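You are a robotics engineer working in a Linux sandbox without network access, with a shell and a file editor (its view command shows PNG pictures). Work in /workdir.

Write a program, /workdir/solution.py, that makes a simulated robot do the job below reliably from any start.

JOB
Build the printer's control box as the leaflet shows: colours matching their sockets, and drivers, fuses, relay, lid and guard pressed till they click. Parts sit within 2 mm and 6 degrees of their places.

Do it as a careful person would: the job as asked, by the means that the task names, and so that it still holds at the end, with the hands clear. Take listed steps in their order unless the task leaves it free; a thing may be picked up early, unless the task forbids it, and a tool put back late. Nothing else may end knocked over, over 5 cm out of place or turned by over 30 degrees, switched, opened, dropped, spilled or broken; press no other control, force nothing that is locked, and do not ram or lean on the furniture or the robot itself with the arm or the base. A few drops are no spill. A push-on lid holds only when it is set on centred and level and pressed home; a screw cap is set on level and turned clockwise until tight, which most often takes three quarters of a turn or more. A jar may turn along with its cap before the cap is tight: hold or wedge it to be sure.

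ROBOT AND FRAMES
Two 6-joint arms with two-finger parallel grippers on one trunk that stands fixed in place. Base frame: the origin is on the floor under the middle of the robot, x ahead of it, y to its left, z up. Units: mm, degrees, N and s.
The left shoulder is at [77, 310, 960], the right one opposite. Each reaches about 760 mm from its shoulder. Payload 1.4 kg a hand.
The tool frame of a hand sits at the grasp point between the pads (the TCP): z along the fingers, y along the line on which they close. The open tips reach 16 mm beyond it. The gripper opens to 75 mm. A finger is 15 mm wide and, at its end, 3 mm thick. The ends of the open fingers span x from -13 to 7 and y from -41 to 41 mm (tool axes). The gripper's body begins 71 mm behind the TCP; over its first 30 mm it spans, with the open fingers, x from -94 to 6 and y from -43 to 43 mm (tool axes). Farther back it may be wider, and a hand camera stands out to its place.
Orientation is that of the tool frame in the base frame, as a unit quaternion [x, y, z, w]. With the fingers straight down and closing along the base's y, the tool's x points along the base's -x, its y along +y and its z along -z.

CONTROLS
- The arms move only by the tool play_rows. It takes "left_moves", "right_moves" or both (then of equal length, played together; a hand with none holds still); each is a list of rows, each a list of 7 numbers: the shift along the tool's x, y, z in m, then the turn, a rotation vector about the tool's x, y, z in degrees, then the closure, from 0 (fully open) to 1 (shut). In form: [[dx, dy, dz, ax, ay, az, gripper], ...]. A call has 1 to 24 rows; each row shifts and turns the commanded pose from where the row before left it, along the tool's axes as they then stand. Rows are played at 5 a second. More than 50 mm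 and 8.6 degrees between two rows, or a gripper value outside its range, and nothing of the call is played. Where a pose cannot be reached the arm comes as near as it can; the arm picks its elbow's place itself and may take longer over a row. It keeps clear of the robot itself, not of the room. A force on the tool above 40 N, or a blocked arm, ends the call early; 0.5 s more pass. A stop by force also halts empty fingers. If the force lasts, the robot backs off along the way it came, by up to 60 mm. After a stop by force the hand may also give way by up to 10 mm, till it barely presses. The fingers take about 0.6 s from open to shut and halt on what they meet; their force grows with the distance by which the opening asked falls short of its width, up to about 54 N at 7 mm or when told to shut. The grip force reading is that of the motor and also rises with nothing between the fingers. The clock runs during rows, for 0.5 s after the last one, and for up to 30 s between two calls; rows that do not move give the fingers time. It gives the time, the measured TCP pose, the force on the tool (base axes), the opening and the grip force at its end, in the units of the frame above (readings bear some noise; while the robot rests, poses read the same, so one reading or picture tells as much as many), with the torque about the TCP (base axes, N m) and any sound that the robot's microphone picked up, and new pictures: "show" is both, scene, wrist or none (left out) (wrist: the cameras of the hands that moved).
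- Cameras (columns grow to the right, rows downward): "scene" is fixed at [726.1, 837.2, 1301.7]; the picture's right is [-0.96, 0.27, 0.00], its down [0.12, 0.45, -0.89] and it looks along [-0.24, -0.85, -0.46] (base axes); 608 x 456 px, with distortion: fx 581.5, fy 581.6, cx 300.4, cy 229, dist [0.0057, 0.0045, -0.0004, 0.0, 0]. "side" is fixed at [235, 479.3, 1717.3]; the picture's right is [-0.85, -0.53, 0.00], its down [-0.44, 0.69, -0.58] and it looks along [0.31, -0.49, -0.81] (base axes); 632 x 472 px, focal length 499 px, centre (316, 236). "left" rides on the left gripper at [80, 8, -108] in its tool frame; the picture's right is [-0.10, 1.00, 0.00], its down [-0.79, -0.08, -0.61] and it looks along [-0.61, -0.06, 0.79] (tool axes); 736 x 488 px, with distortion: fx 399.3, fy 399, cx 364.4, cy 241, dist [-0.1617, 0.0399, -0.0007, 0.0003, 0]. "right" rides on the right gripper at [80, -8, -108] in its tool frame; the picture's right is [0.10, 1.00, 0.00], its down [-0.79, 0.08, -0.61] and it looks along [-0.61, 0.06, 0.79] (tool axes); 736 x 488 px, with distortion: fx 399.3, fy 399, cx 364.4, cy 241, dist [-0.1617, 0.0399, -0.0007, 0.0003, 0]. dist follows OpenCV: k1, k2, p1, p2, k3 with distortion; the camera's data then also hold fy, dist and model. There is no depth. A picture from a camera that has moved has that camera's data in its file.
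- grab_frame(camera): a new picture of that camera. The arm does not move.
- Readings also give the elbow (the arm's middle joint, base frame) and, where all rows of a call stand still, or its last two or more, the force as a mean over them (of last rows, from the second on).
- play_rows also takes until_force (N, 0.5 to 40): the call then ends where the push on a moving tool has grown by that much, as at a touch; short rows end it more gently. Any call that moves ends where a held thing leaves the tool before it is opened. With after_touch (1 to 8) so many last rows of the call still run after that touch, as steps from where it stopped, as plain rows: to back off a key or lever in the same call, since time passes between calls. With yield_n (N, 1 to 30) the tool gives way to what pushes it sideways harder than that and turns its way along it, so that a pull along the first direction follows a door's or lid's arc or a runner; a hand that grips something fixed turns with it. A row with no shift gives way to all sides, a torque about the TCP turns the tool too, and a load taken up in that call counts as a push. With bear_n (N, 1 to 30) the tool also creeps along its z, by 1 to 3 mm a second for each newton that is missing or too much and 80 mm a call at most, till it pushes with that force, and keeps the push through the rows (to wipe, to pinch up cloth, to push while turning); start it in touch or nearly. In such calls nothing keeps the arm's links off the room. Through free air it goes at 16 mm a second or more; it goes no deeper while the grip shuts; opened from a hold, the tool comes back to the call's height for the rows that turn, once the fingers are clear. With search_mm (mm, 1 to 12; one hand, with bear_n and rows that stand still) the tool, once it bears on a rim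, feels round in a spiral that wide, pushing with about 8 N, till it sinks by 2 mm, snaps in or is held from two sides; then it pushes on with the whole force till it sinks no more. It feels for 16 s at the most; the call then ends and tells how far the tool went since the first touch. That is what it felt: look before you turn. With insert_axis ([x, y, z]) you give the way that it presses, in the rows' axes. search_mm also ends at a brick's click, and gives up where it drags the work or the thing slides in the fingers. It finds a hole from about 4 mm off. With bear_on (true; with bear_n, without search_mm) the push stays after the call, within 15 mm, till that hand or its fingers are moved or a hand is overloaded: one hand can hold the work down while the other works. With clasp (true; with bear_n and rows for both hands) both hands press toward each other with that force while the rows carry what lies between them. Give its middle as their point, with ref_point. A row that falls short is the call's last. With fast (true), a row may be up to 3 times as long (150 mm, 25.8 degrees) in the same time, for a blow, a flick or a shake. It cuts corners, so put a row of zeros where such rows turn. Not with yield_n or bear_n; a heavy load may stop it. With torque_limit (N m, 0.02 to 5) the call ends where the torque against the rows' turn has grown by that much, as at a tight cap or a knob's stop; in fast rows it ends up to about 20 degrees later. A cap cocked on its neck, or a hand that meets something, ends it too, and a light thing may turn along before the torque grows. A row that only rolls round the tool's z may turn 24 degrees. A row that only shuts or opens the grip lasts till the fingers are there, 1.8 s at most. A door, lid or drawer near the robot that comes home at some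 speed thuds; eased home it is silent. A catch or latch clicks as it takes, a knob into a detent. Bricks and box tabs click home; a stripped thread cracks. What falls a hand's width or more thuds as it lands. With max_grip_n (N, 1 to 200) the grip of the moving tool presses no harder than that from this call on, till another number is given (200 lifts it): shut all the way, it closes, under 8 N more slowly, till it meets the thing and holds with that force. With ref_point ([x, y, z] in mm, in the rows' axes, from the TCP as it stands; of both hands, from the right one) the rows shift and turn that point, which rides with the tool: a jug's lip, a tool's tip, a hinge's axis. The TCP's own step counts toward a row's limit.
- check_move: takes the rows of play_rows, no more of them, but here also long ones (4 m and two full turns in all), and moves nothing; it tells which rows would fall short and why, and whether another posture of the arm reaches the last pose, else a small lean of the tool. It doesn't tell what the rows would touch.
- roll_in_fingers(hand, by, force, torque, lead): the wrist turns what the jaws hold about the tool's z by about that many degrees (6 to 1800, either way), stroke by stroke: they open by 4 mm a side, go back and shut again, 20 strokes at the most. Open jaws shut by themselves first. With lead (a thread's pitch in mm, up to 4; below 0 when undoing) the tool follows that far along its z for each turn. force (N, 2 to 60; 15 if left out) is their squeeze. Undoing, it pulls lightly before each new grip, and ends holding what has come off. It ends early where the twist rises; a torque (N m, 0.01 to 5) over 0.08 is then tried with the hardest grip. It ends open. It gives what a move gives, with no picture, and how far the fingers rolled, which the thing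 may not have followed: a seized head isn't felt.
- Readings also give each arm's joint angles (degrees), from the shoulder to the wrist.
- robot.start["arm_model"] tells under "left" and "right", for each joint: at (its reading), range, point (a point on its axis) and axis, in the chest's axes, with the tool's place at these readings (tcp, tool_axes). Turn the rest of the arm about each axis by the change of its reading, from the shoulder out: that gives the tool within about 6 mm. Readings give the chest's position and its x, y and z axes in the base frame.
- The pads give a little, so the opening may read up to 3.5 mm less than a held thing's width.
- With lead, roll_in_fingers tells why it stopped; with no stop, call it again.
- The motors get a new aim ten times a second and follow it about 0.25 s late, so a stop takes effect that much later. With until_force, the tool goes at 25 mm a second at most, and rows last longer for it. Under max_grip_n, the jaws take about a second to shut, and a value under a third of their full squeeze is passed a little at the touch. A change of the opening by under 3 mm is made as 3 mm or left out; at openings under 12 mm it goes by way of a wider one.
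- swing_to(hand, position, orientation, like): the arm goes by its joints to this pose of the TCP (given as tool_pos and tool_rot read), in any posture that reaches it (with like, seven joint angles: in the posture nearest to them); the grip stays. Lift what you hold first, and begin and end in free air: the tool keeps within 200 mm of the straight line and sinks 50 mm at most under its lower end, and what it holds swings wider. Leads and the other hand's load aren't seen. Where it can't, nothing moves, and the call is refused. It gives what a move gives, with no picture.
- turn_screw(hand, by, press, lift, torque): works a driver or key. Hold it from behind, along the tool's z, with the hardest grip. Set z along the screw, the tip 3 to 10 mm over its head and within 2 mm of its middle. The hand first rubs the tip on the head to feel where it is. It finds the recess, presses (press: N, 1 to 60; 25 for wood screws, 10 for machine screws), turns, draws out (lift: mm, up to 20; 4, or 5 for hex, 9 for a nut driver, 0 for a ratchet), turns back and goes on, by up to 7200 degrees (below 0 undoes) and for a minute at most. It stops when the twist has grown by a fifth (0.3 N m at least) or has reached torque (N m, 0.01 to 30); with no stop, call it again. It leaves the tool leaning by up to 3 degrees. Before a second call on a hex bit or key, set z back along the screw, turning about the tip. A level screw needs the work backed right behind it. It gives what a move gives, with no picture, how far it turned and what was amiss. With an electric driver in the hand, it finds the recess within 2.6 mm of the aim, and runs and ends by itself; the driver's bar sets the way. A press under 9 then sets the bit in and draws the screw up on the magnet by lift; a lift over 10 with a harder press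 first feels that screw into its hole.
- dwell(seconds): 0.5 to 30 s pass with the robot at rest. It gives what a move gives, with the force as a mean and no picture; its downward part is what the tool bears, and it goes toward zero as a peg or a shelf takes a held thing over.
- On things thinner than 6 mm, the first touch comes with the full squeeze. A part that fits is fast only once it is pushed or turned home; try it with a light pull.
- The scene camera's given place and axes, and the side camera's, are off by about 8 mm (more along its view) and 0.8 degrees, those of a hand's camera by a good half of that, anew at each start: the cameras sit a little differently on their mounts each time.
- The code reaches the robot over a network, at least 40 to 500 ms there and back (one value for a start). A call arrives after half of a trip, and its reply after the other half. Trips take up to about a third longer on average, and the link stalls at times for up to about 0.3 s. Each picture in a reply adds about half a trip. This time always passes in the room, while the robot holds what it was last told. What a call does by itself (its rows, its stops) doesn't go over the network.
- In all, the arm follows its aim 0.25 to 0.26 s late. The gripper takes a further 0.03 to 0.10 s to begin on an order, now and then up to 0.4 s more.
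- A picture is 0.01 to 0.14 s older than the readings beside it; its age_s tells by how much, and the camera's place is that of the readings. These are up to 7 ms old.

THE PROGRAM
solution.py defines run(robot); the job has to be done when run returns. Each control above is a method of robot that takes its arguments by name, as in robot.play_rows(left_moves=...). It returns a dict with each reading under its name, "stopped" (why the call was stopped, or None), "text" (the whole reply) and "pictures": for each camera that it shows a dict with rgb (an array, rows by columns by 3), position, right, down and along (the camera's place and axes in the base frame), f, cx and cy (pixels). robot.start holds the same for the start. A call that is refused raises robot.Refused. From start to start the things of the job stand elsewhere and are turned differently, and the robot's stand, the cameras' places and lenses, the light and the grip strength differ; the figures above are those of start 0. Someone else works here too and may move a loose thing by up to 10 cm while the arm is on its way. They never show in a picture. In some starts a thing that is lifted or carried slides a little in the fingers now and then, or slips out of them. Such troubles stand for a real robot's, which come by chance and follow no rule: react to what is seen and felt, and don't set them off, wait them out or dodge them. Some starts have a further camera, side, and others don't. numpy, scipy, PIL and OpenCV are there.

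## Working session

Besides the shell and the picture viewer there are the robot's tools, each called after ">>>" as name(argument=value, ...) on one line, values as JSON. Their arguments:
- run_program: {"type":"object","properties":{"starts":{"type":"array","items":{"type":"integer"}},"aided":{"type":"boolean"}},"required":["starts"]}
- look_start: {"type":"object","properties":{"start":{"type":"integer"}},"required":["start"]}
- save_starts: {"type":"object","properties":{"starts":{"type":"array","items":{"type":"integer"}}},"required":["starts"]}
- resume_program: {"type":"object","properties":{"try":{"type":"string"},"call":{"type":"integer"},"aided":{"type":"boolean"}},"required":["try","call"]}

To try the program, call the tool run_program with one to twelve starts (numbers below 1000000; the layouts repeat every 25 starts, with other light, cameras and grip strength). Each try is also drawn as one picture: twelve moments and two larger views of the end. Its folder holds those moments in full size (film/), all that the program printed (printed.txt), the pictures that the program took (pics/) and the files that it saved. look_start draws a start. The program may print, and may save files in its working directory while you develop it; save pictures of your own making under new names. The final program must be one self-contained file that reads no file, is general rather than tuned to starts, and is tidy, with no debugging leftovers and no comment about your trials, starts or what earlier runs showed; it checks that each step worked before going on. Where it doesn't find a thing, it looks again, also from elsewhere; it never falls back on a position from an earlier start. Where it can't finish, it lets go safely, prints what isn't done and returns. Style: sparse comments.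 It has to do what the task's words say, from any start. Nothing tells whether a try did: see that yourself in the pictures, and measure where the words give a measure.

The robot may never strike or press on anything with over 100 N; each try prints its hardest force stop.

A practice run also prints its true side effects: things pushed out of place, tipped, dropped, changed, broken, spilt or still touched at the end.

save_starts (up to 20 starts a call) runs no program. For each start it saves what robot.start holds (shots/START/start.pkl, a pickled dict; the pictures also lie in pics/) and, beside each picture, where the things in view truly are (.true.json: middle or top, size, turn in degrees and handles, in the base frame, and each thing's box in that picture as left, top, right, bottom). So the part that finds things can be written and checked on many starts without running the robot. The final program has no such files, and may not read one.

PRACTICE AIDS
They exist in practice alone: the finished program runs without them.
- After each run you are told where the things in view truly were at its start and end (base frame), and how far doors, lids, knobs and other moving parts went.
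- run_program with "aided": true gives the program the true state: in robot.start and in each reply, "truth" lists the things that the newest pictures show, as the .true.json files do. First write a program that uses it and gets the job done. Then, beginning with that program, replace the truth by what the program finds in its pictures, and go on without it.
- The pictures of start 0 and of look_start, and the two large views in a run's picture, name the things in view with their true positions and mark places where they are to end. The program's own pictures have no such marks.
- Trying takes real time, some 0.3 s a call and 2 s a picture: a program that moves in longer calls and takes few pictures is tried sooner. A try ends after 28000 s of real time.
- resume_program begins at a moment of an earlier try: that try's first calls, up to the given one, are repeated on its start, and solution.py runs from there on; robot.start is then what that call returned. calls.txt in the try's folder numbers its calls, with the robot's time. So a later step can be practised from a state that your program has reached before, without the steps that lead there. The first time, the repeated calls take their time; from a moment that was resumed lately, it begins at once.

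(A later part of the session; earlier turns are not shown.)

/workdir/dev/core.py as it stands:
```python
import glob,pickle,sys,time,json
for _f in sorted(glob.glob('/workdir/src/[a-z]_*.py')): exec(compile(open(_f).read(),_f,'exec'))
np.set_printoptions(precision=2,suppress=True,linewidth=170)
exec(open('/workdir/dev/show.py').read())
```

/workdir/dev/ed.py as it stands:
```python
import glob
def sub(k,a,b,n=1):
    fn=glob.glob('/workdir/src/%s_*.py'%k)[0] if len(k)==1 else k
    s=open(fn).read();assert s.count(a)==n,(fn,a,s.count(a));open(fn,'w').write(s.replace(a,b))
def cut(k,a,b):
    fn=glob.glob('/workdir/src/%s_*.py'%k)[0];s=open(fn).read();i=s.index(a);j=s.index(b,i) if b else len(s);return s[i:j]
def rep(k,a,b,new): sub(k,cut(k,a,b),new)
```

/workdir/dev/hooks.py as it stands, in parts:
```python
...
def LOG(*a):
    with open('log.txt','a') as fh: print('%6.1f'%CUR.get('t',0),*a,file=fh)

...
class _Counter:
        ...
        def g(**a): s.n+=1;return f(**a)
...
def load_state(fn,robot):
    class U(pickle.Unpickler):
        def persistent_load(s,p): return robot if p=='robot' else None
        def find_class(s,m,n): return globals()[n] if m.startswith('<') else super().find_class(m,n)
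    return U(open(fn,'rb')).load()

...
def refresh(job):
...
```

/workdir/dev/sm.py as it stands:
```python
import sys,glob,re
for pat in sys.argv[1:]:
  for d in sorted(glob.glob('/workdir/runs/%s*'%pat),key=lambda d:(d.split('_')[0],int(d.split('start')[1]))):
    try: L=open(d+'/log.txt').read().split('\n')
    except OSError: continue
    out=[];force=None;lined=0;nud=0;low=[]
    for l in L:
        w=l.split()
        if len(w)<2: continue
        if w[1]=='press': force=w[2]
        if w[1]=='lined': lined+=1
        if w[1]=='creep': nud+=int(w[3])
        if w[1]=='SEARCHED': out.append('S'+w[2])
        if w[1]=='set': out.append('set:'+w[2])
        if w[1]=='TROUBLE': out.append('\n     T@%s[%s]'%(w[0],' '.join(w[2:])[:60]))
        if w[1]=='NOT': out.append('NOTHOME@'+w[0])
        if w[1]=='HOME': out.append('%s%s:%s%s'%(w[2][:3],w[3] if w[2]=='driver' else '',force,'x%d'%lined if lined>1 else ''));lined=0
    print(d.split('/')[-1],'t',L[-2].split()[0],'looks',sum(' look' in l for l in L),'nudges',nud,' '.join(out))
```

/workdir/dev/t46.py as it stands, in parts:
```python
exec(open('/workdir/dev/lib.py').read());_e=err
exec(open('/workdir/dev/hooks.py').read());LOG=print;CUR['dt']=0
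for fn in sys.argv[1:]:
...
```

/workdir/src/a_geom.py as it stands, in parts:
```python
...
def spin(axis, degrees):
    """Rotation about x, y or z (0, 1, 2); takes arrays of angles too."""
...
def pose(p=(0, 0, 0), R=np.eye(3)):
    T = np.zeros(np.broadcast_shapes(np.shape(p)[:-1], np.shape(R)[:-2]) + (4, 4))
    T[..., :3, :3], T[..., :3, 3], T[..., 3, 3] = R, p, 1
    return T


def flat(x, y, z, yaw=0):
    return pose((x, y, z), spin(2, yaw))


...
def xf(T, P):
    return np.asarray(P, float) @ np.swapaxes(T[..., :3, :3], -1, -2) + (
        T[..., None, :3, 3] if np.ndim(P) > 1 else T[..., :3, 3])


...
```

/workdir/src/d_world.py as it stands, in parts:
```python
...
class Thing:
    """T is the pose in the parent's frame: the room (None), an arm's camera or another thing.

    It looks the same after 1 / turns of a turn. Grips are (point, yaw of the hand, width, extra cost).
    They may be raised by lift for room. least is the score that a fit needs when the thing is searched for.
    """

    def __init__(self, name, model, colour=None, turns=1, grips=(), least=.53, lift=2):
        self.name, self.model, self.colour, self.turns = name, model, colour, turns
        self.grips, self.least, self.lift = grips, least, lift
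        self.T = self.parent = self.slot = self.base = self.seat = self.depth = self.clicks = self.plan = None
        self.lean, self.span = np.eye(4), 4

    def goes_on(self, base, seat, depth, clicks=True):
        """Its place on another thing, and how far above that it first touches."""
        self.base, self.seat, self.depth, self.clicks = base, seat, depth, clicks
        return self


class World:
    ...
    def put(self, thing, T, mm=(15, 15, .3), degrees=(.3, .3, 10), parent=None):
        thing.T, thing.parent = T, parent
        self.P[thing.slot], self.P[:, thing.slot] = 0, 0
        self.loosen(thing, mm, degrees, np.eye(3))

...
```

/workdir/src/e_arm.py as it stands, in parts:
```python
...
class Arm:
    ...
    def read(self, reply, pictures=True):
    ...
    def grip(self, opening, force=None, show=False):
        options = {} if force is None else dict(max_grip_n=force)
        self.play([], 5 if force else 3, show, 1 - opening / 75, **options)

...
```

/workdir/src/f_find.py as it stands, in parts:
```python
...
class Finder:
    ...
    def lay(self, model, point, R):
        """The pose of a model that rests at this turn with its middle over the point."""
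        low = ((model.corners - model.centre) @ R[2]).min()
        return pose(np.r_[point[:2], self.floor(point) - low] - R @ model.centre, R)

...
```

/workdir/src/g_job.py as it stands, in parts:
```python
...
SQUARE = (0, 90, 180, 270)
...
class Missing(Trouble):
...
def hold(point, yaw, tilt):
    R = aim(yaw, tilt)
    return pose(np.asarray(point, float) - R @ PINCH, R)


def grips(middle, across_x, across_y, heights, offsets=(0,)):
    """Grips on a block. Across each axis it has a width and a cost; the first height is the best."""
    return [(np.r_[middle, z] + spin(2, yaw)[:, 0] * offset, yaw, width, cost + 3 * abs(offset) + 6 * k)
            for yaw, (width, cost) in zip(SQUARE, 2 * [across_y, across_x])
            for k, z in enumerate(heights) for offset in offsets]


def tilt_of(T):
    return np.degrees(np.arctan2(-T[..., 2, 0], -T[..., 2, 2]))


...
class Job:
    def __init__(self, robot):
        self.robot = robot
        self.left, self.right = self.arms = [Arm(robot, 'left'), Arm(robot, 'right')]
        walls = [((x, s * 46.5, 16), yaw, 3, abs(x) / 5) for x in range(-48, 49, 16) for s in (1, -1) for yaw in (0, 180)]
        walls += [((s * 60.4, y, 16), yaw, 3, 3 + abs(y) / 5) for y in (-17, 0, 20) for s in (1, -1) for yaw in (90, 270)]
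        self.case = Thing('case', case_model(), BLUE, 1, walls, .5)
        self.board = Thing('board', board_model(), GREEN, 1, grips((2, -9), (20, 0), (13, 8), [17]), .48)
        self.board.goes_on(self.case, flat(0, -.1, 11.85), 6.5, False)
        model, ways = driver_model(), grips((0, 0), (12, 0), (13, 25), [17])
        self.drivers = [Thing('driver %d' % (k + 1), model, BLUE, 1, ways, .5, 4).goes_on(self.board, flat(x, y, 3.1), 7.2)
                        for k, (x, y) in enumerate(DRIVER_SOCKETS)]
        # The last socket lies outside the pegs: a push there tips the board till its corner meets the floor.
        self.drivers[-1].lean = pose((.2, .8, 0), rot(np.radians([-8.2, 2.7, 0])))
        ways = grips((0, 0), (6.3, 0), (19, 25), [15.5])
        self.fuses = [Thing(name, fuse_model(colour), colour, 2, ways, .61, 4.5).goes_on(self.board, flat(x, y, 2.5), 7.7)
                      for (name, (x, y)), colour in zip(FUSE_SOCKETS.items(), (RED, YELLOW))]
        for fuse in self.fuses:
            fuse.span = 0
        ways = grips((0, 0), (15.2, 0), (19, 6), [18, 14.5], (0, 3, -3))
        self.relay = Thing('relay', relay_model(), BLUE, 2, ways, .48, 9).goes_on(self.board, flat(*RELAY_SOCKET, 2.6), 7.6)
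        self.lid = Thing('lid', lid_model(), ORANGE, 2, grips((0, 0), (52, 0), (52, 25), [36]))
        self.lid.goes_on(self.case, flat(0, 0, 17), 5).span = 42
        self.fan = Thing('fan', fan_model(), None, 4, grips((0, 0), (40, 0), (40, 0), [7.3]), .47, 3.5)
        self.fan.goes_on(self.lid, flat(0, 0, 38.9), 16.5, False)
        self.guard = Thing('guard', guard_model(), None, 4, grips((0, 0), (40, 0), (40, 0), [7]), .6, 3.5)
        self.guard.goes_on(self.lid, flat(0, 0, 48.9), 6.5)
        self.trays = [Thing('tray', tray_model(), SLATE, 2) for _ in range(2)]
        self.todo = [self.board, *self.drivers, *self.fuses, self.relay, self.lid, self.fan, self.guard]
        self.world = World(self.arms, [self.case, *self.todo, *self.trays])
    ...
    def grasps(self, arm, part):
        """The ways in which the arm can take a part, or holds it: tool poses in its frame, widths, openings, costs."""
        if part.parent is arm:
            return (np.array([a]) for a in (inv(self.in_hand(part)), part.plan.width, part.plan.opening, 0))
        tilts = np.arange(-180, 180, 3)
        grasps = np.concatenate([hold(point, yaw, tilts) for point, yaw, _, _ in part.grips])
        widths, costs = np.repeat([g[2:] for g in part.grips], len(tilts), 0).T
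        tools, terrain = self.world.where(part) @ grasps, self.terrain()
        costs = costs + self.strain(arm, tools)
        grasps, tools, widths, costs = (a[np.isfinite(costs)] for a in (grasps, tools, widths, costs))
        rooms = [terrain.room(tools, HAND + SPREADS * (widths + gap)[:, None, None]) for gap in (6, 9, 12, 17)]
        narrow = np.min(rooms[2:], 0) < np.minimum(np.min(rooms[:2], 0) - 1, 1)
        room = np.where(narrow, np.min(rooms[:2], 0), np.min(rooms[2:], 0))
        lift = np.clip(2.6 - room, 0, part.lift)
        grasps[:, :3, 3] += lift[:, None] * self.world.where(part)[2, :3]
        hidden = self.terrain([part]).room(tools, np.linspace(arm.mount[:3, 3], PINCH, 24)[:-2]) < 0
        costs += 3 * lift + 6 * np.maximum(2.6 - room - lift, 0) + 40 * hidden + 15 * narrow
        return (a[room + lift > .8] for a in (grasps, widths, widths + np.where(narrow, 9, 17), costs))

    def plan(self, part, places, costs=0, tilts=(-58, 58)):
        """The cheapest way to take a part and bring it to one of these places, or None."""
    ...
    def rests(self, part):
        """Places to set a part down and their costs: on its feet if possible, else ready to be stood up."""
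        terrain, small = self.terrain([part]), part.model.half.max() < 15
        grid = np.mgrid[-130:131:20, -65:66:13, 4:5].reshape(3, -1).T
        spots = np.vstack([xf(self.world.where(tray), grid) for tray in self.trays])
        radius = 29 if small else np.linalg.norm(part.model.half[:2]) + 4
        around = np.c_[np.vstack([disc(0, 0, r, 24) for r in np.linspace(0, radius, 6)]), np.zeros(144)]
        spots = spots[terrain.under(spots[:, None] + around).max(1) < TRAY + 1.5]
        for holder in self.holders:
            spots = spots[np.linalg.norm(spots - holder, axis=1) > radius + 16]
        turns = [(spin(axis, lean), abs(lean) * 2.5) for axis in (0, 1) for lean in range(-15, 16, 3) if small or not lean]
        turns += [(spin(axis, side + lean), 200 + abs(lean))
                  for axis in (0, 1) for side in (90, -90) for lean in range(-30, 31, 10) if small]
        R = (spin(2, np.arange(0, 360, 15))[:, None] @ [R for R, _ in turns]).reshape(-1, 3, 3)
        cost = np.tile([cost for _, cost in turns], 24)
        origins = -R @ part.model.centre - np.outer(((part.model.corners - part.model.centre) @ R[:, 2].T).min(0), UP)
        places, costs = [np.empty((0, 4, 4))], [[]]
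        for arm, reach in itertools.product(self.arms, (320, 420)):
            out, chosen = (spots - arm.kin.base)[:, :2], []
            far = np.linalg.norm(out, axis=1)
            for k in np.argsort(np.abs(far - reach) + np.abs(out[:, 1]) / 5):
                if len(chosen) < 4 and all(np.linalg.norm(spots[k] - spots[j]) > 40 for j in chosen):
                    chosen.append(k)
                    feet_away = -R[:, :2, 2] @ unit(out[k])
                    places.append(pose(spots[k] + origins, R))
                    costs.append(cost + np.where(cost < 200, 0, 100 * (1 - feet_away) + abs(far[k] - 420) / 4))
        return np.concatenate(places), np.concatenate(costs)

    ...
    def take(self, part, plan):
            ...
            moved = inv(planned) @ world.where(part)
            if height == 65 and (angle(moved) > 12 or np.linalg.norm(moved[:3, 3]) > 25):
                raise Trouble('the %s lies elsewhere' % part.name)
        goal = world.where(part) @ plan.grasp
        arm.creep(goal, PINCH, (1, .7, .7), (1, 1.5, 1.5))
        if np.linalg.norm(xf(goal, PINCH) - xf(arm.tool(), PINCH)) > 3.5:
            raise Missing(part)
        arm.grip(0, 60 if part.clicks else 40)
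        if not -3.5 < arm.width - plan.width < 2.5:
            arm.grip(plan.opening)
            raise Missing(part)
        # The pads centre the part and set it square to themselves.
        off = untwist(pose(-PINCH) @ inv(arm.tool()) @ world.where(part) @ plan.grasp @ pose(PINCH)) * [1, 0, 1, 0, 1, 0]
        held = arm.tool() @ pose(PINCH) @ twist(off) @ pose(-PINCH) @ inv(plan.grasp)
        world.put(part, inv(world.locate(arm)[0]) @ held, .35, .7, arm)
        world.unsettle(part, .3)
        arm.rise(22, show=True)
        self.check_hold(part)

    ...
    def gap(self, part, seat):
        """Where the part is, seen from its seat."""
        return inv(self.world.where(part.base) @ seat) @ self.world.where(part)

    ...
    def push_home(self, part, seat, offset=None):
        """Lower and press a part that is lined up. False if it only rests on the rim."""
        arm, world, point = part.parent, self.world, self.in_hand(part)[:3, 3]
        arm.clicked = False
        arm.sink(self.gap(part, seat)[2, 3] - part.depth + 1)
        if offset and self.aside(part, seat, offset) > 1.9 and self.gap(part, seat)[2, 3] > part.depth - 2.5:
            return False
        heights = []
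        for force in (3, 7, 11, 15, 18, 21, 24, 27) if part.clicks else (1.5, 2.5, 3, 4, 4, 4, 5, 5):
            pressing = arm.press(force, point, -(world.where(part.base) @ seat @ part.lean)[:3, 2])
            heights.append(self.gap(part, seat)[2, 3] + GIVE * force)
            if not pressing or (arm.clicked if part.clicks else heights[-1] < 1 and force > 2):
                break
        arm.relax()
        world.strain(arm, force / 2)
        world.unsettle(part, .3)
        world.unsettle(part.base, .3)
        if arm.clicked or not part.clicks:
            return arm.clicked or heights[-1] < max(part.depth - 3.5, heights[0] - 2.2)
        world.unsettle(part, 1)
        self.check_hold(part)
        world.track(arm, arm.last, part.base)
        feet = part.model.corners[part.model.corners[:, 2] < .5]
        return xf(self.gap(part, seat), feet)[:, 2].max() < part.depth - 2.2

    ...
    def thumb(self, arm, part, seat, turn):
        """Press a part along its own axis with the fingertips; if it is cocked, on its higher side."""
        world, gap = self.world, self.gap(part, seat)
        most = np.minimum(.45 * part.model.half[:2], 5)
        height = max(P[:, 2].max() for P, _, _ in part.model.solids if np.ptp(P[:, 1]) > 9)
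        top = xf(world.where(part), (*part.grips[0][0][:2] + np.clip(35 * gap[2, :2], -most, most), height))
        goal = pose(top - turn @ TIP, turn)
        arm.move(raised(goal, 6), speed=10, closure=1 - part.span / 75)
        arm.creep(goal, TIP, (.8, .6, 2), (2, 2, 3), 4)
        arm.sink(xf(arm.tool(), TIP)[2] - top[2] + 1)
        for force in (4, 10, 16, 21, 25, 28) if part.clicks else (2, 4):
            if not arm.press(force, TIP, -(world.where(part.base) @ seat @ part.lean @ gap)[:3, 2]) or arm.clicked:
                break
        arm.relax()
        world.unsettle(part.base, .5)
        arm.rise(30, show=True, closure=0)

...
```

```bash
cd /workdir; python dev/sm.py 029; for s in 21 23; do awk '/HOME yellow/{f=1} f' runs/029_start$s/log.txt | cut -c1-200 | head -48; done
```

```text
029_start1 t 1105.0 looks 134 nudges 106 S228s set:case boa:2.5 dri1:21 dri2:21 dri3:15 dri4:18 red:15 yel:15 set:relay rel:24 lid:15x2 fan:4 gua:15
029_start2 t 933.5 looks 136 nudges 103 S184s set:case boa:2.5 dri1:21 dri2:15 dri3:21 dri4:18 red:15 yel:15 set:relay set:relay rel:18 lid:15 fan:3 gua:15
029_start3 t 934.7 looks 142 nudges 110 S185s set:case boa:2.5 dri1:15 dri2:21 dri3:18 dri4:15 red:18 yel:18 set:relay set:relay rel:18 lid:21 fan:4 gua:15
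029_start4 t 1145.3 looks 149 nudges 125 S170s set:case boa:2.5 dri1:15 dri2:18 dri3:15 
     T@529.7[the left arm was stopped: stopped in row 7 (left hand): the ] S8s 
     T@571.2[the driver 4 is not where it was] S8s set:driver 
     T@646.8[the driver 4 is not where it was] S8s set:driver 
     T@725.4[the driver 4 is not where it was] S8s set:driver 
     T@809.8[the driver 4 is not where it was] S17s set:driver 
     T@894.8[the driver 4 is not where it was] S8s set:driver set:driver set:driver 
     T@1066.1[the driver 4 is not where it was] S8s set:driver 
     T@1145.3[the driver 4 is not where it was]
029_start19 t 1046.8 looks 137 nudges 137 S165s 
     T@180.4[the case is not where it was] S23s set:case boa:2.5 dri1:15 dri2:18 dri3:18 dri4:15 red:18 yel:18 set:relay rel:18 lid:18 fan:3 gua:18
029_start20 t 1150.7 looks 144 nudges 107 S209s set:case boa:2.5 dri1:15 dri2:18 dri3:15 dri4:21 red:18 yel:15 set:relay set:relay rel:18 
     T@911.1[the lid lies elsewhere] lid:21 fan:5 gua:11
029_start21 t 880.0 looks 115 nudges 64 S199s set:case boa:2.5 dri1:21 dri2:21 dri3:15 dri4:21 red:18 yel:15 
     T@755.6[the relay is not where it was] S28s 
     T@806.9[a pose is out of reach] 
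     T@811.3[the relay cannot be moved from where it seems to be] S12s 
     T@825.3[the relay cannot be moved from where it seems to be] S8s 
     T@839.1[the relay cannot be moved from where it seems to be] S8s 
     T@852.9[the relay cannot be moved from where it seems to be] S8s 
     T@866.5[the relay cannot be moved from where it seems to be] S8s 
     T@880.0[the relay cannot be moved from where it seems to be]
029_start22 t 1147.3 looks 147 nudges 142 S160s set:case set:case boa:2.5 dri1:15 dri2:18 dri3:18 dri4:11 red:15 yel:18 set:relay set:relay rel:24 lid:18x3 fan:3 gua:18
029_start23 t 874.8 looks 107 nudges 89 S155s set:case boa:2.5 dri1:18 dri2:15 dri3:24 dri4:15x2 red:15 yel:18 
     T@769.6[the relay cannot be moved from where it seems to be] S18s 
     T@790.9[the relay cannot be moved from where it seems to be] S8s 
     T@805.1[the relay cannot be moved from where it seems to be] S8s 
     T@818.9[the relay cannot be moved from where it seems to be] S8s 
     T@832.9[the relay cannot be moved from where it seems to be] S8s 
     T@846.8[the relay cannot be moved from where it seems to be] S8s 
     T@860.8[the relay cannot be moved from where it seems to be] S8s 
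     T@874.8[the relay cannot be moved from where it seems to be]
029_start24 t 1073.2 looks 130 nudges 118 S167s set:case boa:2.5 dri1:15 dri2:15 dri3:18 dri4:15x2 red:15 yel:15 
     T@745.7[the relay is not where it was] S10s set:relay rel:18 lid:18 fan:3 gua:15
 735.7 HOME yellow fuse [-0.05  0.02  0.02 -0.05 -0.04 -0.03]
 735.7 PLAN relay None 2 cpu 0.1
 735.7 PLAN relay right w 19.0 tilt -18 57 [-20.  67.  52.  69.  72.  78.] [ 18.  31. 146. -50.  93.   6.] to [ 456. -171.  755.] yaw -165 up 0.97 cpu 1.2
 751.6   look096 r relay 0.83,s0 n87
 755.6   look097 r relay NO 0.08,s0/0.09,s0/0.16,s18 n110
 755.6 TROUBLE the relay is not where it was
 766.3   look098 r 
 772.1   look099 r 
 772.1   ident relay [ 511. -627.  765.] None 0.17 c0.49 n141 s0  cpu 3.4
 779.0   look100 r 
 779.0   ident relay [ 494. -627.  765.] None 0.18 c0.13 n91 s0  cpu 3.9
 787.9   look101 r 
 787.9   ident relay [ 572. -429.  765.] lead 26 0.75 c0.96 n130 s2 yaw 87 up [ 1. -0.  0.] cpu 3.0
 787.9 SEARCHED 28s cpu 11
 787.9 PLAN relay None 2 cpu 0.1
 787.9 PLAN relay right w 19.0 tilt -7 -6 [ -9.  73.  39.  70.  96. -91.] [16. 60. 64. 66. 89.  6.] to [ 471. -166.  761.] yaw 15 up 0.00 cpu 0.5
 799.3   look102 r relay 0.80,s33 n93
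 803.0   look103 r fan NO 0.46,s6 n90; relay 0.72,s7 n100
 806.9   look104 r relay 0.14,s0/0.35,s19/0.72,s6 n100
 806.9 TROUBLE a pose is out of reach
 811.3 PLAN relay None 2 cpu 0.0
 811.3 PLAN relay None 19200 cpu 0.0
 811.3 TROUBLE the relay cannot be moved from where it seems to be
 821.0   look105 r 
 825.3   look106 r 
 825.3   ident relay [ 589. -428.  765.] lead 28 0.79 c0.96 n129 s1 yaw 87 up [ 1. -0.  0.] cpu 3.3
 825.3 SEARCHED 12s cpu 4
 825.3 PLAN relay None 2 cpu 0.0
 825.3 PLAN relay None 19200 cpu 0.0
 825.3 TROUBLE the relay cannot be moved from where it seems to be
 834.9   look107 r 
 839.1   look108 r 
 839.1   ident relay [ 585. -425.  765.] lead 24 0.75 c0.96 n130 s4 yaw 86 up [ 1. -0.  0.] cpu 3.2
 839.1 SEARCHED 8s cpu 4
 839.1 PLAN relay None 2 cpu 0.0
 839.1 PLAN relay None 19200 cpu 0.0
 839.1 TROUBLE the relay cannot be moved from where it seems to be
 848.7   look109 r 
 852.9   look110 r 
 852.9   ident relay [ 591. -427.  765.] lead 22 0.79 c0.96 n129 s0 yaw 88 up [ 1. -0.  0.] cpu 3.0
 852.9 SEARCHED 8s cpu 3
 852.9 PLAN relay None 2 cpu 0.0
 852.9 PLAN relay None 19200 cpu 0.0
 852.9 TROUBLE the relay cannot be moved from where it seems to be
 862.3   look111 r 
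 866.5   look112 r 
 866.5   ident relay [ 590. -427.  765.] lead 23 0.71 c0.96 n130 s2 yaw 85 up [1. 0. 0.] cpu 3.0
 866.5 SEARCHED 8s cpu 3
 769.6 HOME yellow fuse [-0.14 -0.12  0.1   0.1  -0.06 -0.06]
 769.6 PLAN relay None 2 cpu 0.0
 769.6 PLAN relay None 19200 cpu 0.0
 769.6 TROUBLE the relay cannot be moved from where it seems to be
 786.6   look093 r 
 790.9   look094 r 
 790.9   ident relay [ 552. -560.  765.] lead 16 0.77 c0.94 n112 s3 yaw 56 up [ 1. -0. -0.] cpu 3.5
 790.9 SEARCHED 18s cpu 4
 790.9 PLAN relay None 2 cpu 0.1
 790.9 PLAN relay None 19200 cpu 0.0
 790.9 TROUBLE the relay cannot be moved from where it seems to be
 800.9   look095 r 
 805.1   look096 r 
 805.1   ident relay [ 554. -559.  765.] lead 15 0.77 c0.95 n111 s2 yaw 56 up [ 1. -0. -0.] cpu 3.2
 805.1 SEARCHED 8s cpu 4
 805.1 PLAN relay None 2 cpu 0.0
 805.1 PLAN relay None 19200 cpu 0.0
 805.1 TROUBLE the relay cannot be moved from where it seems to be
 814.7   look097 r 
 818.9   look098 r 
 818.9   ident relay [ 555. -560.  765.] lead 16 0.79 c0.95 n109 s2 yaw 56 up [ 1. -0.  0.] cpu 3.2
 818.9 SEARCHED 8s cpu 4
 818.9 PLAN relay None 2 cpu 0.0
 818.9 PLAN relay None 19200 cpu 0.0
 818.9 TROUBLE the relay cannot be moved from where it seems to be
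 828.6   look099 r 
 832.9   look100 r 
 832.9   ident relay [ 555. -560.  765.] lead 17 0.82 c0.95 n109 s2 yaw 55 up [ 1. -0.  0.] cpu 3.2
 832.9 SEARCHED 8s cpu 4
 832.9 PLAN relay None 2 cpu 0.0
 832.9 PLAN relay None 19200 cpu 0.0
 832.9 TROUBLE the relay cannot be moved from where it seems to be
 842.6   look101 r 
 846.8   look102 r 
 846.8   ident relay [ 556. -560.  765.] lead 13 0.80 c0.95 n113 s1 yaw 56 up [ 1. -0. -0.] cpu 3.3
 846.8 SEARCHED 8s cpu 4
 846.8 PLAN relay None 2 cpu 0.0
 846.8 PLAN relay None 19200 cpu 0.0
 846.8 TROUBLE the relay cannot be moved from where it seems to be
 856.5   look103 r 
 860.8   look104 r 
 860.8   ident relay [ 556. -560.  765.] lead 15 0.79 c0.95 n112 s2 yaw 56 up [ 1. -0. -0.] cpu 3.3
 860.8 SEARCHED 8s cpu 4
 860.8 PLAN relay None 2 cpu 0.0
 860.8 PLAN relay None 19200 cpu 0.0
 860.8 TROUBLE the relay cannot be moved from where it seems to be
 870.6   look105 r 
 874.8   look106 r 
```

```bash
cd /workdir; grep -n "force\|stopped" runs/029_start21/log.txt | head; awk '/PLAN driver 4/{f=1} f' runs/029_start4/log.txt | cut -c1-200 | head -60
```

```text
191: 595.8    >> ['heard: snap', 'stopped in row 3 (left hand): the force on the tool passed its limit at 40 N (the readings are from after the stop); the commanded pose is now the measured one']
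 502.3 PLAN driver 4 left w 12 tilt 27 18 [-5. 45. 91. 17. 89.  1.] [ 38.  60.  56.  50. 102.  38.] to [472. -10. 764.] yaw -90 up 0.99 cpu 0.0
 508.4   look062 l driver 4 0.76,s0 n179
 512.0   look063 l driver 4 0.76,s0 n177
 515.4   look064 l driver 4 0.78,s1 n170
 524.3   creep True 5
 528.4    >> ['stopped in row 7 (left hand): the held thing left the tool; the commanded pose is now the measured one']
 529.7 TROUBLE the left arm was stopped: stopped in row 7 (left hand): the held thing left the tool; the commanded pose is now the measured one
 537.0   look065 l 
 541.1   look066 l 
 541.1   ident driver 4 [520. 339. 765.] lead 16 0.64 c0.72 n105 s2 yaw -103 up [-0.   1.  -0.3] cpu 5.9
 541.1 SEARCHED 8s cpu 6
 541.1 PLAN driver 4 None 1 cpu 0.0
 541.1 PLAN driver 4 left w 12 tilt 9 -9 [ -5.  55.  71.  45.  87. -15.] [-1. 63. 58. 68. 90.  2.] to [489. 303. 764.] yaw -90 up 0.00 cpu 0.2
 551.1   look067 l driver 4 0.71,s0 n107
 554.8   look068 l driver 4 0.68,s2 n156
 558.1   look069 l driver 4 0.65,s2 n166
 567.1   creep True 5
 571.2 TROUBLE the driver 4 is not where it was
 579.1   look070 l 
 583.2   look071 l 
 583.2   ident driver 4 [520. 339. 765.] lead 22 0.64 c0.71 n106 s2 yaw -102 up [-0.   1.  -0.3] cpu 5.7
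 583.2 SEARCHED 8s cpu 6
 583.2 PLAN driver 4 None 1 cpu 0.0
 583.2 PLAN driver 4 left w 12 tilt 27 9 [ -7.  41. 100.  13.  82. -15.] [-1. 44. 91. 36. 89.  2.] to [489. 303. 764.] yaw -90 up 0.00 cpu 0.2
 593.3   look072 l driver 4 0.67,s0 n160
 596.9   look073 l driver 4 0.69,s2 n173
 600.4   look074 l driver 4 0.69,s1 n179
 604.1   creep True 2
 609.1   look075 l driver 4 0.72,s1 n140
 609.1  took driver 4 14.3 [-0.03  0.61 -0.37  0.28  0.26  0.11]
 613.1   look076 l driver 4 0.75,s0 n144
 619.8   creep True 2
 621.8   sink [0.   0.14 0.11] [-0.63  0.04  2.87]
 628.6   look077 l driver 4 0.66,s2 n130
 628.6  set driver 4 [-0.28  2.73  8.41 17.52 -0.22  0.04]
 628.6 PLAN driver 4 None 1 cpu 0.0
 628.6 PLAN driver 4 left w 12 tilt 9 -9 [-1. 43. 93. 35. 89.  1.] [-1. 63. 58. 68. 89.  2.] to [490. 303. 764.] yaw -90 up 0.00 cpu 0.2
 632.3   look078 l driver 4 0.73,s0 n114
 635.9   look079 l driver 4 0.66,s1 n160
 639.5   look080 l driver 4 0.67,s0 n169
 643.1   creep True 2
 646.8 TROUBLE the driver 4 is not where it was
 654.5   look081 l 
 658.6   look082 l 
 658.6   ident driver 4 [464. 303. 765.] lead 16 0.70 c0.54 n120 s3 yaw -91 up [-0.   1.  -0.3] cpu 5.6
 658.6 SEARCHED 8s cpu 6
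 658.6 PLAN driver 4 None 1 cpu 0.0
 658.6 PLAN driver 4 left w 12 tilt 27 9 [ -1.  31. 118.   3.  89.   1.] [13. 45. 89. 36. 89.  0.] to [482. 200. 764.] yaw -105 up 0.00 cpu 0.2
 668.4   look083 l driver 4 0.66,s0 n162
 672.0   look084 l driver 4 0.73,s0 n175
 675.4   look085 l driver 4 0.72,s1 n180
 687.6   creep True 7
 692.7   look086 l driver 4 0.70,s0 n140
 692.7  took driver 4 14.3 [ 0.01  0.27  0.57 -0.19  0.01  0.15]
 696.6   look087 l driver 4 0.67,s1 n139
 700.0   creep True 0
 702.0   sink [0.   0.13 0.1 ] [-0.43  0.47  2.21]
 708.8   look088 l driver 4 0.70,s3 n125
 708.8  set driver 4 [-0.36  2.47  9.45 17.24  0.22  0.15]
 708.8 PLAN driver 4 None 1 cpu 0.0
```

```bash
cd /workdir; python - <<'E'
exec(open('/workdir/dev/ed.py').read())
rep('g','def grips(','def tilt_of','''def grips(middle, across_x, across_y, heights, offsets=(0,)):
    """Grips on a block. Across each axis it has a width and a cost; the first height is the best."""
    return [(flat(*middle, z, yaw) @ pose((offset, 0, 0)), width, cost + 3 * abs(offset) + 6 * k)
            for yaw, (width, cost) in zip(SQUARE, 2 * [across_y, across_x])
            for k, z in enumerate(heights) for offset in offsets]


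''')
rep('g',"        walls = [((x","        self.case =","""        walls = [(flat(x, s * 46.5, 16, yaw), 3, abs(x) / 5)
                 for x in range(-48, 49, 16) for s in (1, -1) for yaw in (0, 180)]
        walls += [(flat(s * 60.4, y, 16, yaw), 3, 3 + abs(y) / 5)
                  for y in (-17, 0, 20) for s in (1, -1) for yaw in (90, 270)]
""")
sub('g',"""(0, 3, -3))
""","""(0, 3, -3))
        ways += [(pose((0, 0, 11.25), spin(0, side)), 22.5, 30) for side in (90, -90)]
""")
sub('g',"np.concatenate([hold(point, yaw, tilts) for point, yaw, _, _ in part.grips])","np.concatenate([frame @ hold((0, 0, 0), 0, tilts) for frame, _, _ in part.grips])")
sub('g',"[g[2:] for g in part.grips]","[g[1:] for g in part.grips]")
sub('g',"part.grips[0][0][:2] +","part.grips[0][0][:2, 3] +")
sub('d',"Grips are (point, yaw of the hand, width, extra cost).","A grip is a frame, whose y the fingers close along, a width and a cost.")
sub('g',"""        if not -3.5 < arm.width - plan.width < 2.5:
            arm.grip(plan.opening)
            raise Missing(part)
""","""        widest = np.ptp(part.model.corners @ plan.grasp[:3, 1]) if part.clicks else plan.width
        if not plan.width - 3.5 < arm.width < min(widest, plan.width + 3) + 2.5:
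            arm.grip(plan.opening)
            raise Missing(part)
        plan.width = max(plan.width, arm.width)
""")
sub('g',"""        turns = [(spin(axis, lean), abs(lean) * 2.5) for axis in (0, 1) for lean in range(-15, 16, 3) if small or not lean]
""","""        feet = part.model.feet.max(0)
        steady = .65 * np.degrees(np.arctan2(feet[[1, 0]], part.model.centre[2])) * small
        turns = [(spin(axis, lean), abs(lean) * 2.5) for axis in (0, 1) for lean in range(-24, 25, 3)
                 if abs(lean) <= steady[axis]]
""")
sub('g',"""        feet = part.model.corners[part.model.corners[:, 2] < .5]
        return xf(self.gap(part, seat), feet)""","""        return xf(self.gap(part, seat), part.model.feet)""")
E
grep -n "self.corners\|self.centre" src/b_vision.py; sed -n '/^def flat/,/^$/p' src/a_geom.py
```

```text
124:        self.corners = corners[ConvexHull(corners).vertices]
125:        self.centre, self.half = (corners.min(0) + corners.max(0)) / 2, np.ptp(corners, axis=0) / 2
177:        uv = view.pixel(xf(T, self.corners))
def flat(x, y, z, yaw=0):
    return pose((x, y, z), spin(2, yaw))
```

```bash
cd /workdir; cat src/b_vision.py
```

```text
# ---------------------------------------------------------------- edge models and pictures

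GREEN, RED, YELLOW, BLUE = (20, 85, 35), (190, 40, 40), (215, 185, 50), (30, 75, 185)
ORANGE, RUST, GOLD, STEEL = (225, 100, 30), (120, 45, 10), (200, 170, 100), (170, 165, 160)
WHITE, SHADE, BLACK, DARK, SLATE = (185, 180, 170), (70, 68, 62), (25, 25, 25), (5, 5, 5), (100, 100, 150)
GREY = (115, 115, 110)


class View:
    """A picture with its distortion and some of its blur taken out; an edge of the height faint counts half."""
    maps = {}

    def __init__(self, picture):
        h, w = picture['rgb'].shape[:2]
        dist = np.array(picture.get('dist', np.zeros(5)), float)
        pad = np.array((64, 32) if dist[0] < -.05 else (0, 0))
        self.f = f = float(picture['f'])
        self.c = pad + [picture['cx'], picture['cy']]
        self.size = (int(w + 2 * pad[0]), int(h + 2 * pad[1]))
        key = (f, *self.c, *self.size, *dist)
        if key not in self.maps:
            K = np.array([[f, 0, picture['cx'] - .5], [0, picture.get('fy', f), picture['cy'] - .5], [0, 0, 1]])
            N = np.array([[f, 0, self.c[0]], [0, f, self.c[1]], [0, 0, 1]])
            x, y = cv2.initUndistortRectifyMap(K, dist, None, N, self.size, cv2.CV_32FC1)
            self.maps[key] = x, y, (x > 2) & (x < w - 3) & (y > 2) & (y < h - 3)
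        x, y, self.valid = self.maps[key]
        self.image = cv2.remap(picture['rgb'].astype(np.float32), x, y, cv2.INTER_CUBIC,
                               borderMode=cv2.BORDER_REPLICATE)
        self.soft = cv2.GaussianBlur(self.image, (0, 0), .6)
        fine, coarse = (np.percentile(np.hypot(*np.gradient(cv2.GaussianBlur(np.float32(picture['rgb'].mean(2)), (0, 0), s))), 99)
                        for s in (.6, 2))
        self.soft += np.clip(5.2 - 2.5 * fine / coarse, 0, 1.5) * (self.soft - cv2.GaussianBlur(self.soft, (0, 0), 1.5))
        self.faint = np.clip(.42 * coarse, 5, 8)
        axes = np.c_[picture['right'], picture['down'], picture['along']]
        self.given = pose(picture['position'], Rotation.from_matrix(axes).as_matrix())
        self.slopes = {}

    def even(self):
        """The picture with light and shade divided out, in which faint tints stand out."""
        view, image = copy.copy(self), cv2.GaussianBlur(self.image, (0, 0), 1.2)
        view.image = view.soft = 500 * chroma(image) / (image.mean(2, keepdims=True) + 10)
        view.slopes, view.faint = {}, 8
        return view

    def pixel(self, P):
        return P[..., :2] / np.maximum(P[..., 2:], 1) * self.f + self.c

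    def ray(self, uv):
        uv = (np.asarray(uv, float) - self.c) / self.f
        return unit(np.concatenate([uv, np.ones(uv.shape[:-1] + (1,))], -1))

    def colours(self, uv):
        grid = np.float32(uv if uv.ndim == 3 else uv[:, None])
        found = cv2.remap(self.soft, grid[..., 0], grid[..., 1], cv2.INTER_CUBIC, borderMode=cv2.BORDER_REPLICATE)
        return found.reshape(uv.shape[:-1] + (3,))

    def shows(self, P):
        i = np.rint(np.clip(self.pixel(P), -1, self.size)).astype(int)
        inside = (P[..., 2] > 20) & (i >= 0).all(-1) & (i < self.size).all(-1)
        return inside & self.valid[i[..., 1] % self.size[1], i[..., 0] % self.size[0]]

    def slope(self, blur):
        if blur not in self.slopes:
            image = cv2.GaussianBlur(self.image, (0, 0), .9 * blur)
            gain = self.valid[..., None] * np.float32(blur / 2)
            self.slopes[blur] = [cv2.Sobel(image, -1, *order, ksize=1) * gain for order in ((1, 0), (0, 1))]
        return self.slopes[blur]


def rect(x, y, a, b, r=0):
    corners = np.array([[1, 1], [-1, 1], [-1, -1], [1, -1]]) * [a / 2 - r, b / 2 - r] + [x, y]
    if not r:
        return corners
    t = np.radians(np.add.outer(90 * np.arange(4), [0, 45, 90])).ravel()
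    return np.repeat(corners, 3, 0) + r * np.c_[np.cos(t), np.sin(t)]


def disc(x, y, r, n=12):
    t = np.arange(n) * 2 * np.pi / n
    return np.c_[np.cos(t), np.sin(t)] * r * 2 / (1 + np.cos(np.pi / n)) + [x, y]


def prism(outline, z0, z1, colour, weight=1):
    return np.vstack([np.c_[outline, np.full(len(outline), z)] for z in (z0, z1)]), colour, weight


def peg(x, y, r, z0, z1, colour):
    shank = prism(disc(x, y, r, 8), z0, z1 - r, colour)[0]
    return np.vstack([shank, np.c_[disc(x, y, r / 3, 8), np.full(8, z1)]]), colour, 1


def mark(outline, z, colour, layer=1, weight=1):
    return prism(outline, z - .01, z + .004 * layer, colour, weight)


class Model:
    """Convex solids (corners, colour, weight of the edges) with points along their edges."""

    def __init__(self, solids, step=1.5, outline_only=False):
        self.solids, self.planes, self.mates, points = solids, [], [], []
        for k, (corners, colour, weight) in enumerate(solids):
            hull = ConvexHull(corners)
            self.planes.append(hull.equations[np.unique(hull.equations.round(6), axis=0, return_index=True)[1]])
            thin = np.ptp(corners, axis=0).min() < .1
            for i, near in enumerate(hull.neighbors if weight else ()):
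                for side, j in enumerate(near):
                    m, n = hull.equations[[i, j], :3]
                    if j < i or m @ n > .9999 or thin and max(m[2], n[2]) < .9:
                        continue
                    a, b = corners[np.delete(hull.simplices[i], side)]
                    length = np.linalg.norm(b - a)
                    count = max(1, round(length / step))
                    rounded = outline_only or m @ n > .5
                    points += [np.r_[a + (b - a) * (t + .5) / count, (b - a) / length, m, n, k, rounded,
                                     weight * min(1, length / count / step)] for t in range(count) if length > .5]
        points = np.reshape(points, (-1, 15))
        self.P, self.tangent, self.face_a, self.face_b = np.split(points[:, :12], 4, 1)
        self.owner, self.rounded, self.weight = points[:, 12].astype(int), points[:, 13] > 0, points[:, 14]
        self.colours = np.array([s[1] for s in solids] + [GREY], float)
        self.middles = np.array([s[0].mean(0) for s in solids])
        self.radii = np.array([np.linalg.norm(s[0] - s[0].mean(0), axis=1).max() for s in solids])
        corners = np.vstack([s[0] for s in solids])
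        self.corners = corners[ConvexHull(corners).vertices]
        self.centre, self.half = (corners.min(0) + corners.max(0)) / 2, np.ptp(corners, axis=0) / 2

    def cast(self, T, rays):
        """First hits of the camera's rays with the model at T: range, solid and face normal."""
        eye, rays = inv(T)[:3, 3], rays @ T[:3, :3]
        far, who, normal = np.full(len(rays), 1e9), np.full(len(rays), -1), np.zeros(rays.shape)
        m = self.middles - eye
        near = (rays @ m.T) ** 2 > (m * m).sum(1) - self.radii ** 2
        for k in np.flatnonzero(near.any(0)):
            i, planes = np.flatnonzero(near[:, k]), self.planes[k]
            rate = rays[i] @ planes[:, :3].T + 1e-12
            t = -(planes[:, :3] @ eye + planes[:, 3]) / rate
            entry = np.where(rate < 0, t, -1e9)
            first = entry.max(1)
            hit = (first < np.where(rate > 0, t, 1e9).min(1)) & (first < far[i]) & (first > 0)
            far[i[hit]], who[i[hit]], normal[i[hit]] = first[hit], k, planes[entry.argmax(1)[hit], :3]
        return far, who, normal

    def hits(self, T, rays, others):
        """As cast, with the colours; other things, and mates that move along with it, count as solid -2."""
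        far, who, normal = self.cast(T, rays)
        colour = self.colours[who]
        for model, place in [*others, *((model, T @ place) for model, place in self.mates)]:
            far2, who2, _ = model.cast(place, rays)
            front = far2 < far
            far[front], who[front], colour[front] = far2[front], -2, model.colours[who2[front]]
        return far, who, normal, colour

    def edges(self, view, T, others=()):
        """The edge points that show with the model at T in the camera's frame."""
        sight = self.P - inv(T)[:3, 3]
        a, b = (sight * self.face_a).sum(1) < 0, (sight * self.face_b).sum(1) < 0
        C = xf(T, self.P)
        i = np.flatnonzero(np.where(self.rounded, a != b, a | b) & (self.weight > 0) & view.shows(C))
        C, along = C[i], self.tangent[i] @ T[:3, :3].T
        side = np.cross(unit(C), along)
        length = np.linalg.norm(side, axis=1)
        side = unit(side) * .2
        hit = self.hits(T, unit(np.vstack([C + side, C - side])), others)
        far, who, normal, colour = (np.stack(np.split(x, 2)) for x in hit)
        far -= np.linalg.norm(C, axis=1)
        mine = who == self.owner[i]
        alike = (colour[0] == colour[1]).all(1)
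        same = alike & (who >= 0).all(0)
        ok = (mine & (np.abs(far) < 2.5)).any(0) & ~(~mine & (far < -1)).any(0) & (length > .3)
        ok &= ~(same & ((normal[0] * normal[1]).sum(1) > .9) & (np.abs(far[0] - far[1]) < 2.5))
        found = dict(i=i, P=self.P[i], n=unit(side[:, :2]), step=colour[0] - colour[1], known=(who != -1).all(0),
                     w=self.weight[i] * length * np.where(same, .5, 1 - .7 * (alike & (who == -2).any(0))))
        return {k: v[ok] for k, v in found.items()}

    def surface(self, view, T, others=(), n=26):
        """A grid over the model's patch of the picture: seen colours, the model's colours and solids."""
        uv = view.pixel(xf(T, self.corners))
        low, high = np.maximum(uv.min(0) - 3, 0), np.minimum(uv.max(0) + 3, view.size)
        uv = np.stack(np.meshgrid(*np.linspace(low, high, n).T), -1).reshape(-1, 2)
        rays = view.ray(uv)
        _, who, _, colour = self.hits(T, rays, others)
        return view.colours(uv), colour, np.where(view.shows(rays * 100), who, -2)


def chroma(colour):
    return colour - colour.mean(-1, keepdims=True)


def likeness(seen, colour):
    """From 0 to 1, how far seen colours have the hue of a strong colour, in shade or in glare."""
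    c, least = chroma(seen), .27 if colour == YELLOW else .15
    same_hue = np.clip((unit(c) @ unit(chroma(np.array(colour, float))) - .85) / .08, 0, 1)
    return same_hue * np.clip((np.linalg.norm(c, axis=-1) / (seen.max(-1) + 15) - least) / .15, 0, 1)


def agreement(view, model, T, others, hues=(BLUE, RED, YELLOW, GREEN, ORANGE)):
    """From 0 to 1, how well the model's strong colours cover those in the picture."""
    seen, colour, who = model.surface(view, T, others, 40)
    shares = []
    for hue in set(hues) & {solid[1] for solid in model.solids}:
        a, b = likeness(seen, hue)[who > -2], (colour == hue).all(1)[who > -2]
        shares.append((np.minimum(a, b).sum() + 3) / (np.maximum(a, b).sum() + 3))
    return np.mean(shares) if shares else 1.


def response(slope, edges):
    """How well colour slopes (points, samples, 3) suit the colour steps of the edge points."""
    step = edges['step']
    light, hue = step.mean(1), chroma(step)
    size = np.sqrt((slope * slope).sum(2))
    coloured = np.minimum(size, np.maximum(np.einsum('nsc,nc->ns', slope, unit(hue)), 0) * 2.5)
    shaded = np.maximum(slope.sum(2) * np.sign(light)[:, None], 0) * .57
    return np.where((np.linalg.norm(hue, axis=1) > 35)[:, None], coloured,
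                    np.where(((np.abs(light) > 45) & edges['known'])[:, None], shaded, size))


def find_edges(view, edges, uv, reach):
    """Where each edge truly lies, within reach pixels across it, and how clear it is."""
    s = np.arange(-reach - 1.5, reach + 1.6, .5)
    profile = view.colours(uv[:, None] + edges['n'][:, None] * s[:, None])
    r = response(profile[:, 2:] - profile[:, :-2], edges)
    s, m = s[2:-2], r[:, 1:-1]
    merit = ((m >= r[:, :-2]) & (m > r[:, 2:])) * m / (m + 15) * np.exp(-(s / reach) ** 2)
    k, j = np.arange(len(uv)), merit.argmax(1)
    a, b, c = r[k, j], r[k, j + 1], r[k, j + 2]
    shift = s[j] + np.clip(.25 * (a - c) / np.minimum(a - 2 * b + c, -1e-6), -.25, .25)
    light = profile.mean(2)
    before, after = light[k, j], light[k, j + 4]
    shift += .25 * (after - before) / (after + before + 10)  # blur in linear light widens what is bright
    return uv + edges['n'] * shift[:, None], (merit[k, j] > 0) * b * b / (b * b + view.faint ** 2)


class Fit:
    """A model's pose in the camera's frame, refined from a guess; prior is the information about centre."""

    def __init__(self, view, model, guess, centre, prior, others=(), reaches=(4, 2.5, 1.5)):
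        self.T, self.H, self.score, self.seen, self.edges = guess, np.zeros((6, 6)), 0., 0., None
        for k, reach in enumerate(reaches):
            if k in (0, len(reaches) - 1) or reach > 3:
                e = model.edges(view, self.T, others)
            if len(e['i']) < 15:
                return
            goal, clear = find_edges(view, e, view.pixel(xf(self.T, e['P'])), reach)
            for width in (.6, .4, .3, .3):
                C = xf(self.T, e['P'])
                miss = ((goal - view.pixel(C)) * e['n']).sum(1)
                w = e['w'] * clear / (1 + (miss / (reach * width)) ** 2) ** 2
                g = (np.c_[e['n'], -(e['n'] * C[:, :2]).sum(1) / C[:, 2]] * (view.f / C[:, 2:])) @ self.T[:3, :3]
                J = np.c_[g, np.cross(e['P'], g)]
                H = 2 * (J * w[:, None]).T @ J
                pull = 2 * J.T @ (w * miss) - prior @ untwist(inv(centre) @ self.T)
                self.T = self.T @ twist(np.linalg.solve(H + prior, pull))
        good = clear * np.exp(-.5 * (miss / .6) ** 2)
        self.H, self.seen, self.score = H, e['w'].sum(), good @ e['w'] / e['w'].sum()
        self.edges = dict(e, good=good, miss=miss, J=J, used=w)
        offset = untwist(inv(centre) @ self.T)
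        self.surprise = offset @ prior @ offset


def sweep(view, model, T, span, others=(), blur=1):
    """The best sideways shift of the model within span pixels: score and pose."""
    e = model.edges(view, T, others)
    if len(e['i']) < 15:
        return 0., T
    pick = np.linspace(0, len(e['i']) - 1, min(160, len(e['i']))).astype(int)
    e = {k: v[pick] for k, v in e.items()}
    steps = np.arange(-(span // blur), span // blur + 1) * blur
    shifts = np.stack(np.meshgrid(steps, steps), -1).reshape(-1, 2).astype(int)
    uv = np.rint(view.pixel(xf(T, e['P']))).astype(int)
    x, y = (np.clip(uv[:, k, None] + shifts[:, k], 0, view.size[k] - 1) for k in (0, 1))
    gx, gy = (g.reshape(-1, 3).take(y * view.size[0] + x, 0) for g in view.slope(blur))
    nx, ny = np.float32(e['n']).T[:, :, None, None]
    across = gy * nx - gx * ny
    r = np.maximum(response(gx * nx + gy * ny, e) - np.sqrt((across * across).sum(2)), 0)
    scores = e['w'] @ (r / (r + 6)) / e['w'].sum()
    middle = xf(T, e['P'].mean(0))
    moved = view.ray(view.pixel(middle) + shifts[scores.argmax()])
    return scores.max(), pose(R=rot(np.cross(unit(middle), moved))) @ T
```

```bash
cd /workdir; python - <<'E'
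exec(open('/workdir/dev/ed.py').read())
sub('b',"""        self.centre, self.half =""","""        self.feet = self.corners[self.corners[:, 2] < corners[:, 2].min() + .5]
        self.centre, self.half =""")
E
cat > dev/t47.py <<'E'
exec(open('/workdir/dev/lib.py').read());_e=err
exec(open('/workdir/dev/hooks.py').read());LOG=lambda *a:0;CUR['dt']=0
job=refresh(load_state(glob.glob('/workdir/runs/029_start23/state_*_relay.pkl')[0],None));w=job.world;w.x[:]=0
for t in (job.lid,job.fan,job.guard): w.put(t,flat(350,600,750))
for nm,R in (('relay',spin(1,90)),('relay',spin(0,90)),('fan',np.eye(3)),('lid',np.eye(3))):
    p=getattr(job,nm);keep=p.T
    for r in (520,560,590,620,650,680):
        row=''
        for yaw in range(0,180,15):
            w.put(p,job.finder.lay(p.model,np.array([77+r,-310,0.]),spin(2,yaw)@R))
            g,wd,o,c=job.grasps(job.right,p);row+='%4d'%c.min() if len(c) else '   -'
        print(nm,r,row)
    p.T=keep
E
python dev/t47.py
```

```text
relay 520   16  16  17  19  23  40  39  36  20  16  15  14
relay 560   22  22  24  28  47  46  46  46  48  30  22  20
relay 590   27  28  35  69  67  54  51  55  70  85  40  30
relay 620   49  57 123   - 136 109 104 111 139   -  96  77
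relay 650    -   -   -   -   -   - 171   -   -   -   - 135
relay 680    -   -   -   -   -   -   -   -   -   -   -   -
relay 520   37  28  12   9   8   7   7   7   8   9  13  34
relay 560   42  42  43  16  13  12  11  12  13  17  43  42
relay 590   45  45  52  53  27  17  16  17  28  61  50  45
relay 620   73  89 131   -  88  48  43  51 111   - 128  86
relay 650  163   -   -   -   -   -   -   -   -   -   -   -
relay 680    -   -   -   -   -   -   -   -   -   -   -   -
fan 520   11  11  11  13  11  11  11  11  11  13  11  11
fan 560   17  18  19  22  19  18  17  18  19  22  19  18
fan 590   22  22  29  64  27  22  22  22  29  64  27  22
fan 620   37  66 120   -  72  62  37  66 120   -  72  62
fan 650    -   -   -   -   -   -   -   -   -   -   -   -
fan 680    -   -   -   -   -   -   -   -   -   -   -   -
lid 520   36  32  18  14  12  11  11  11  12  14  20  36
lid 560   43  43  34  24  20  18  18  18  20  25  37  43
lid 590   48  49  52  31  26  23  23  24  27  32  51  48
lid 620   53  54  57  54  31  29  28  29  32  60  56  54
lid 650   61  65  85   -  56  39  36  40  60   -  81  64
lid 680  105   -   -   -   -   -  80   -   -   -   -   -
```

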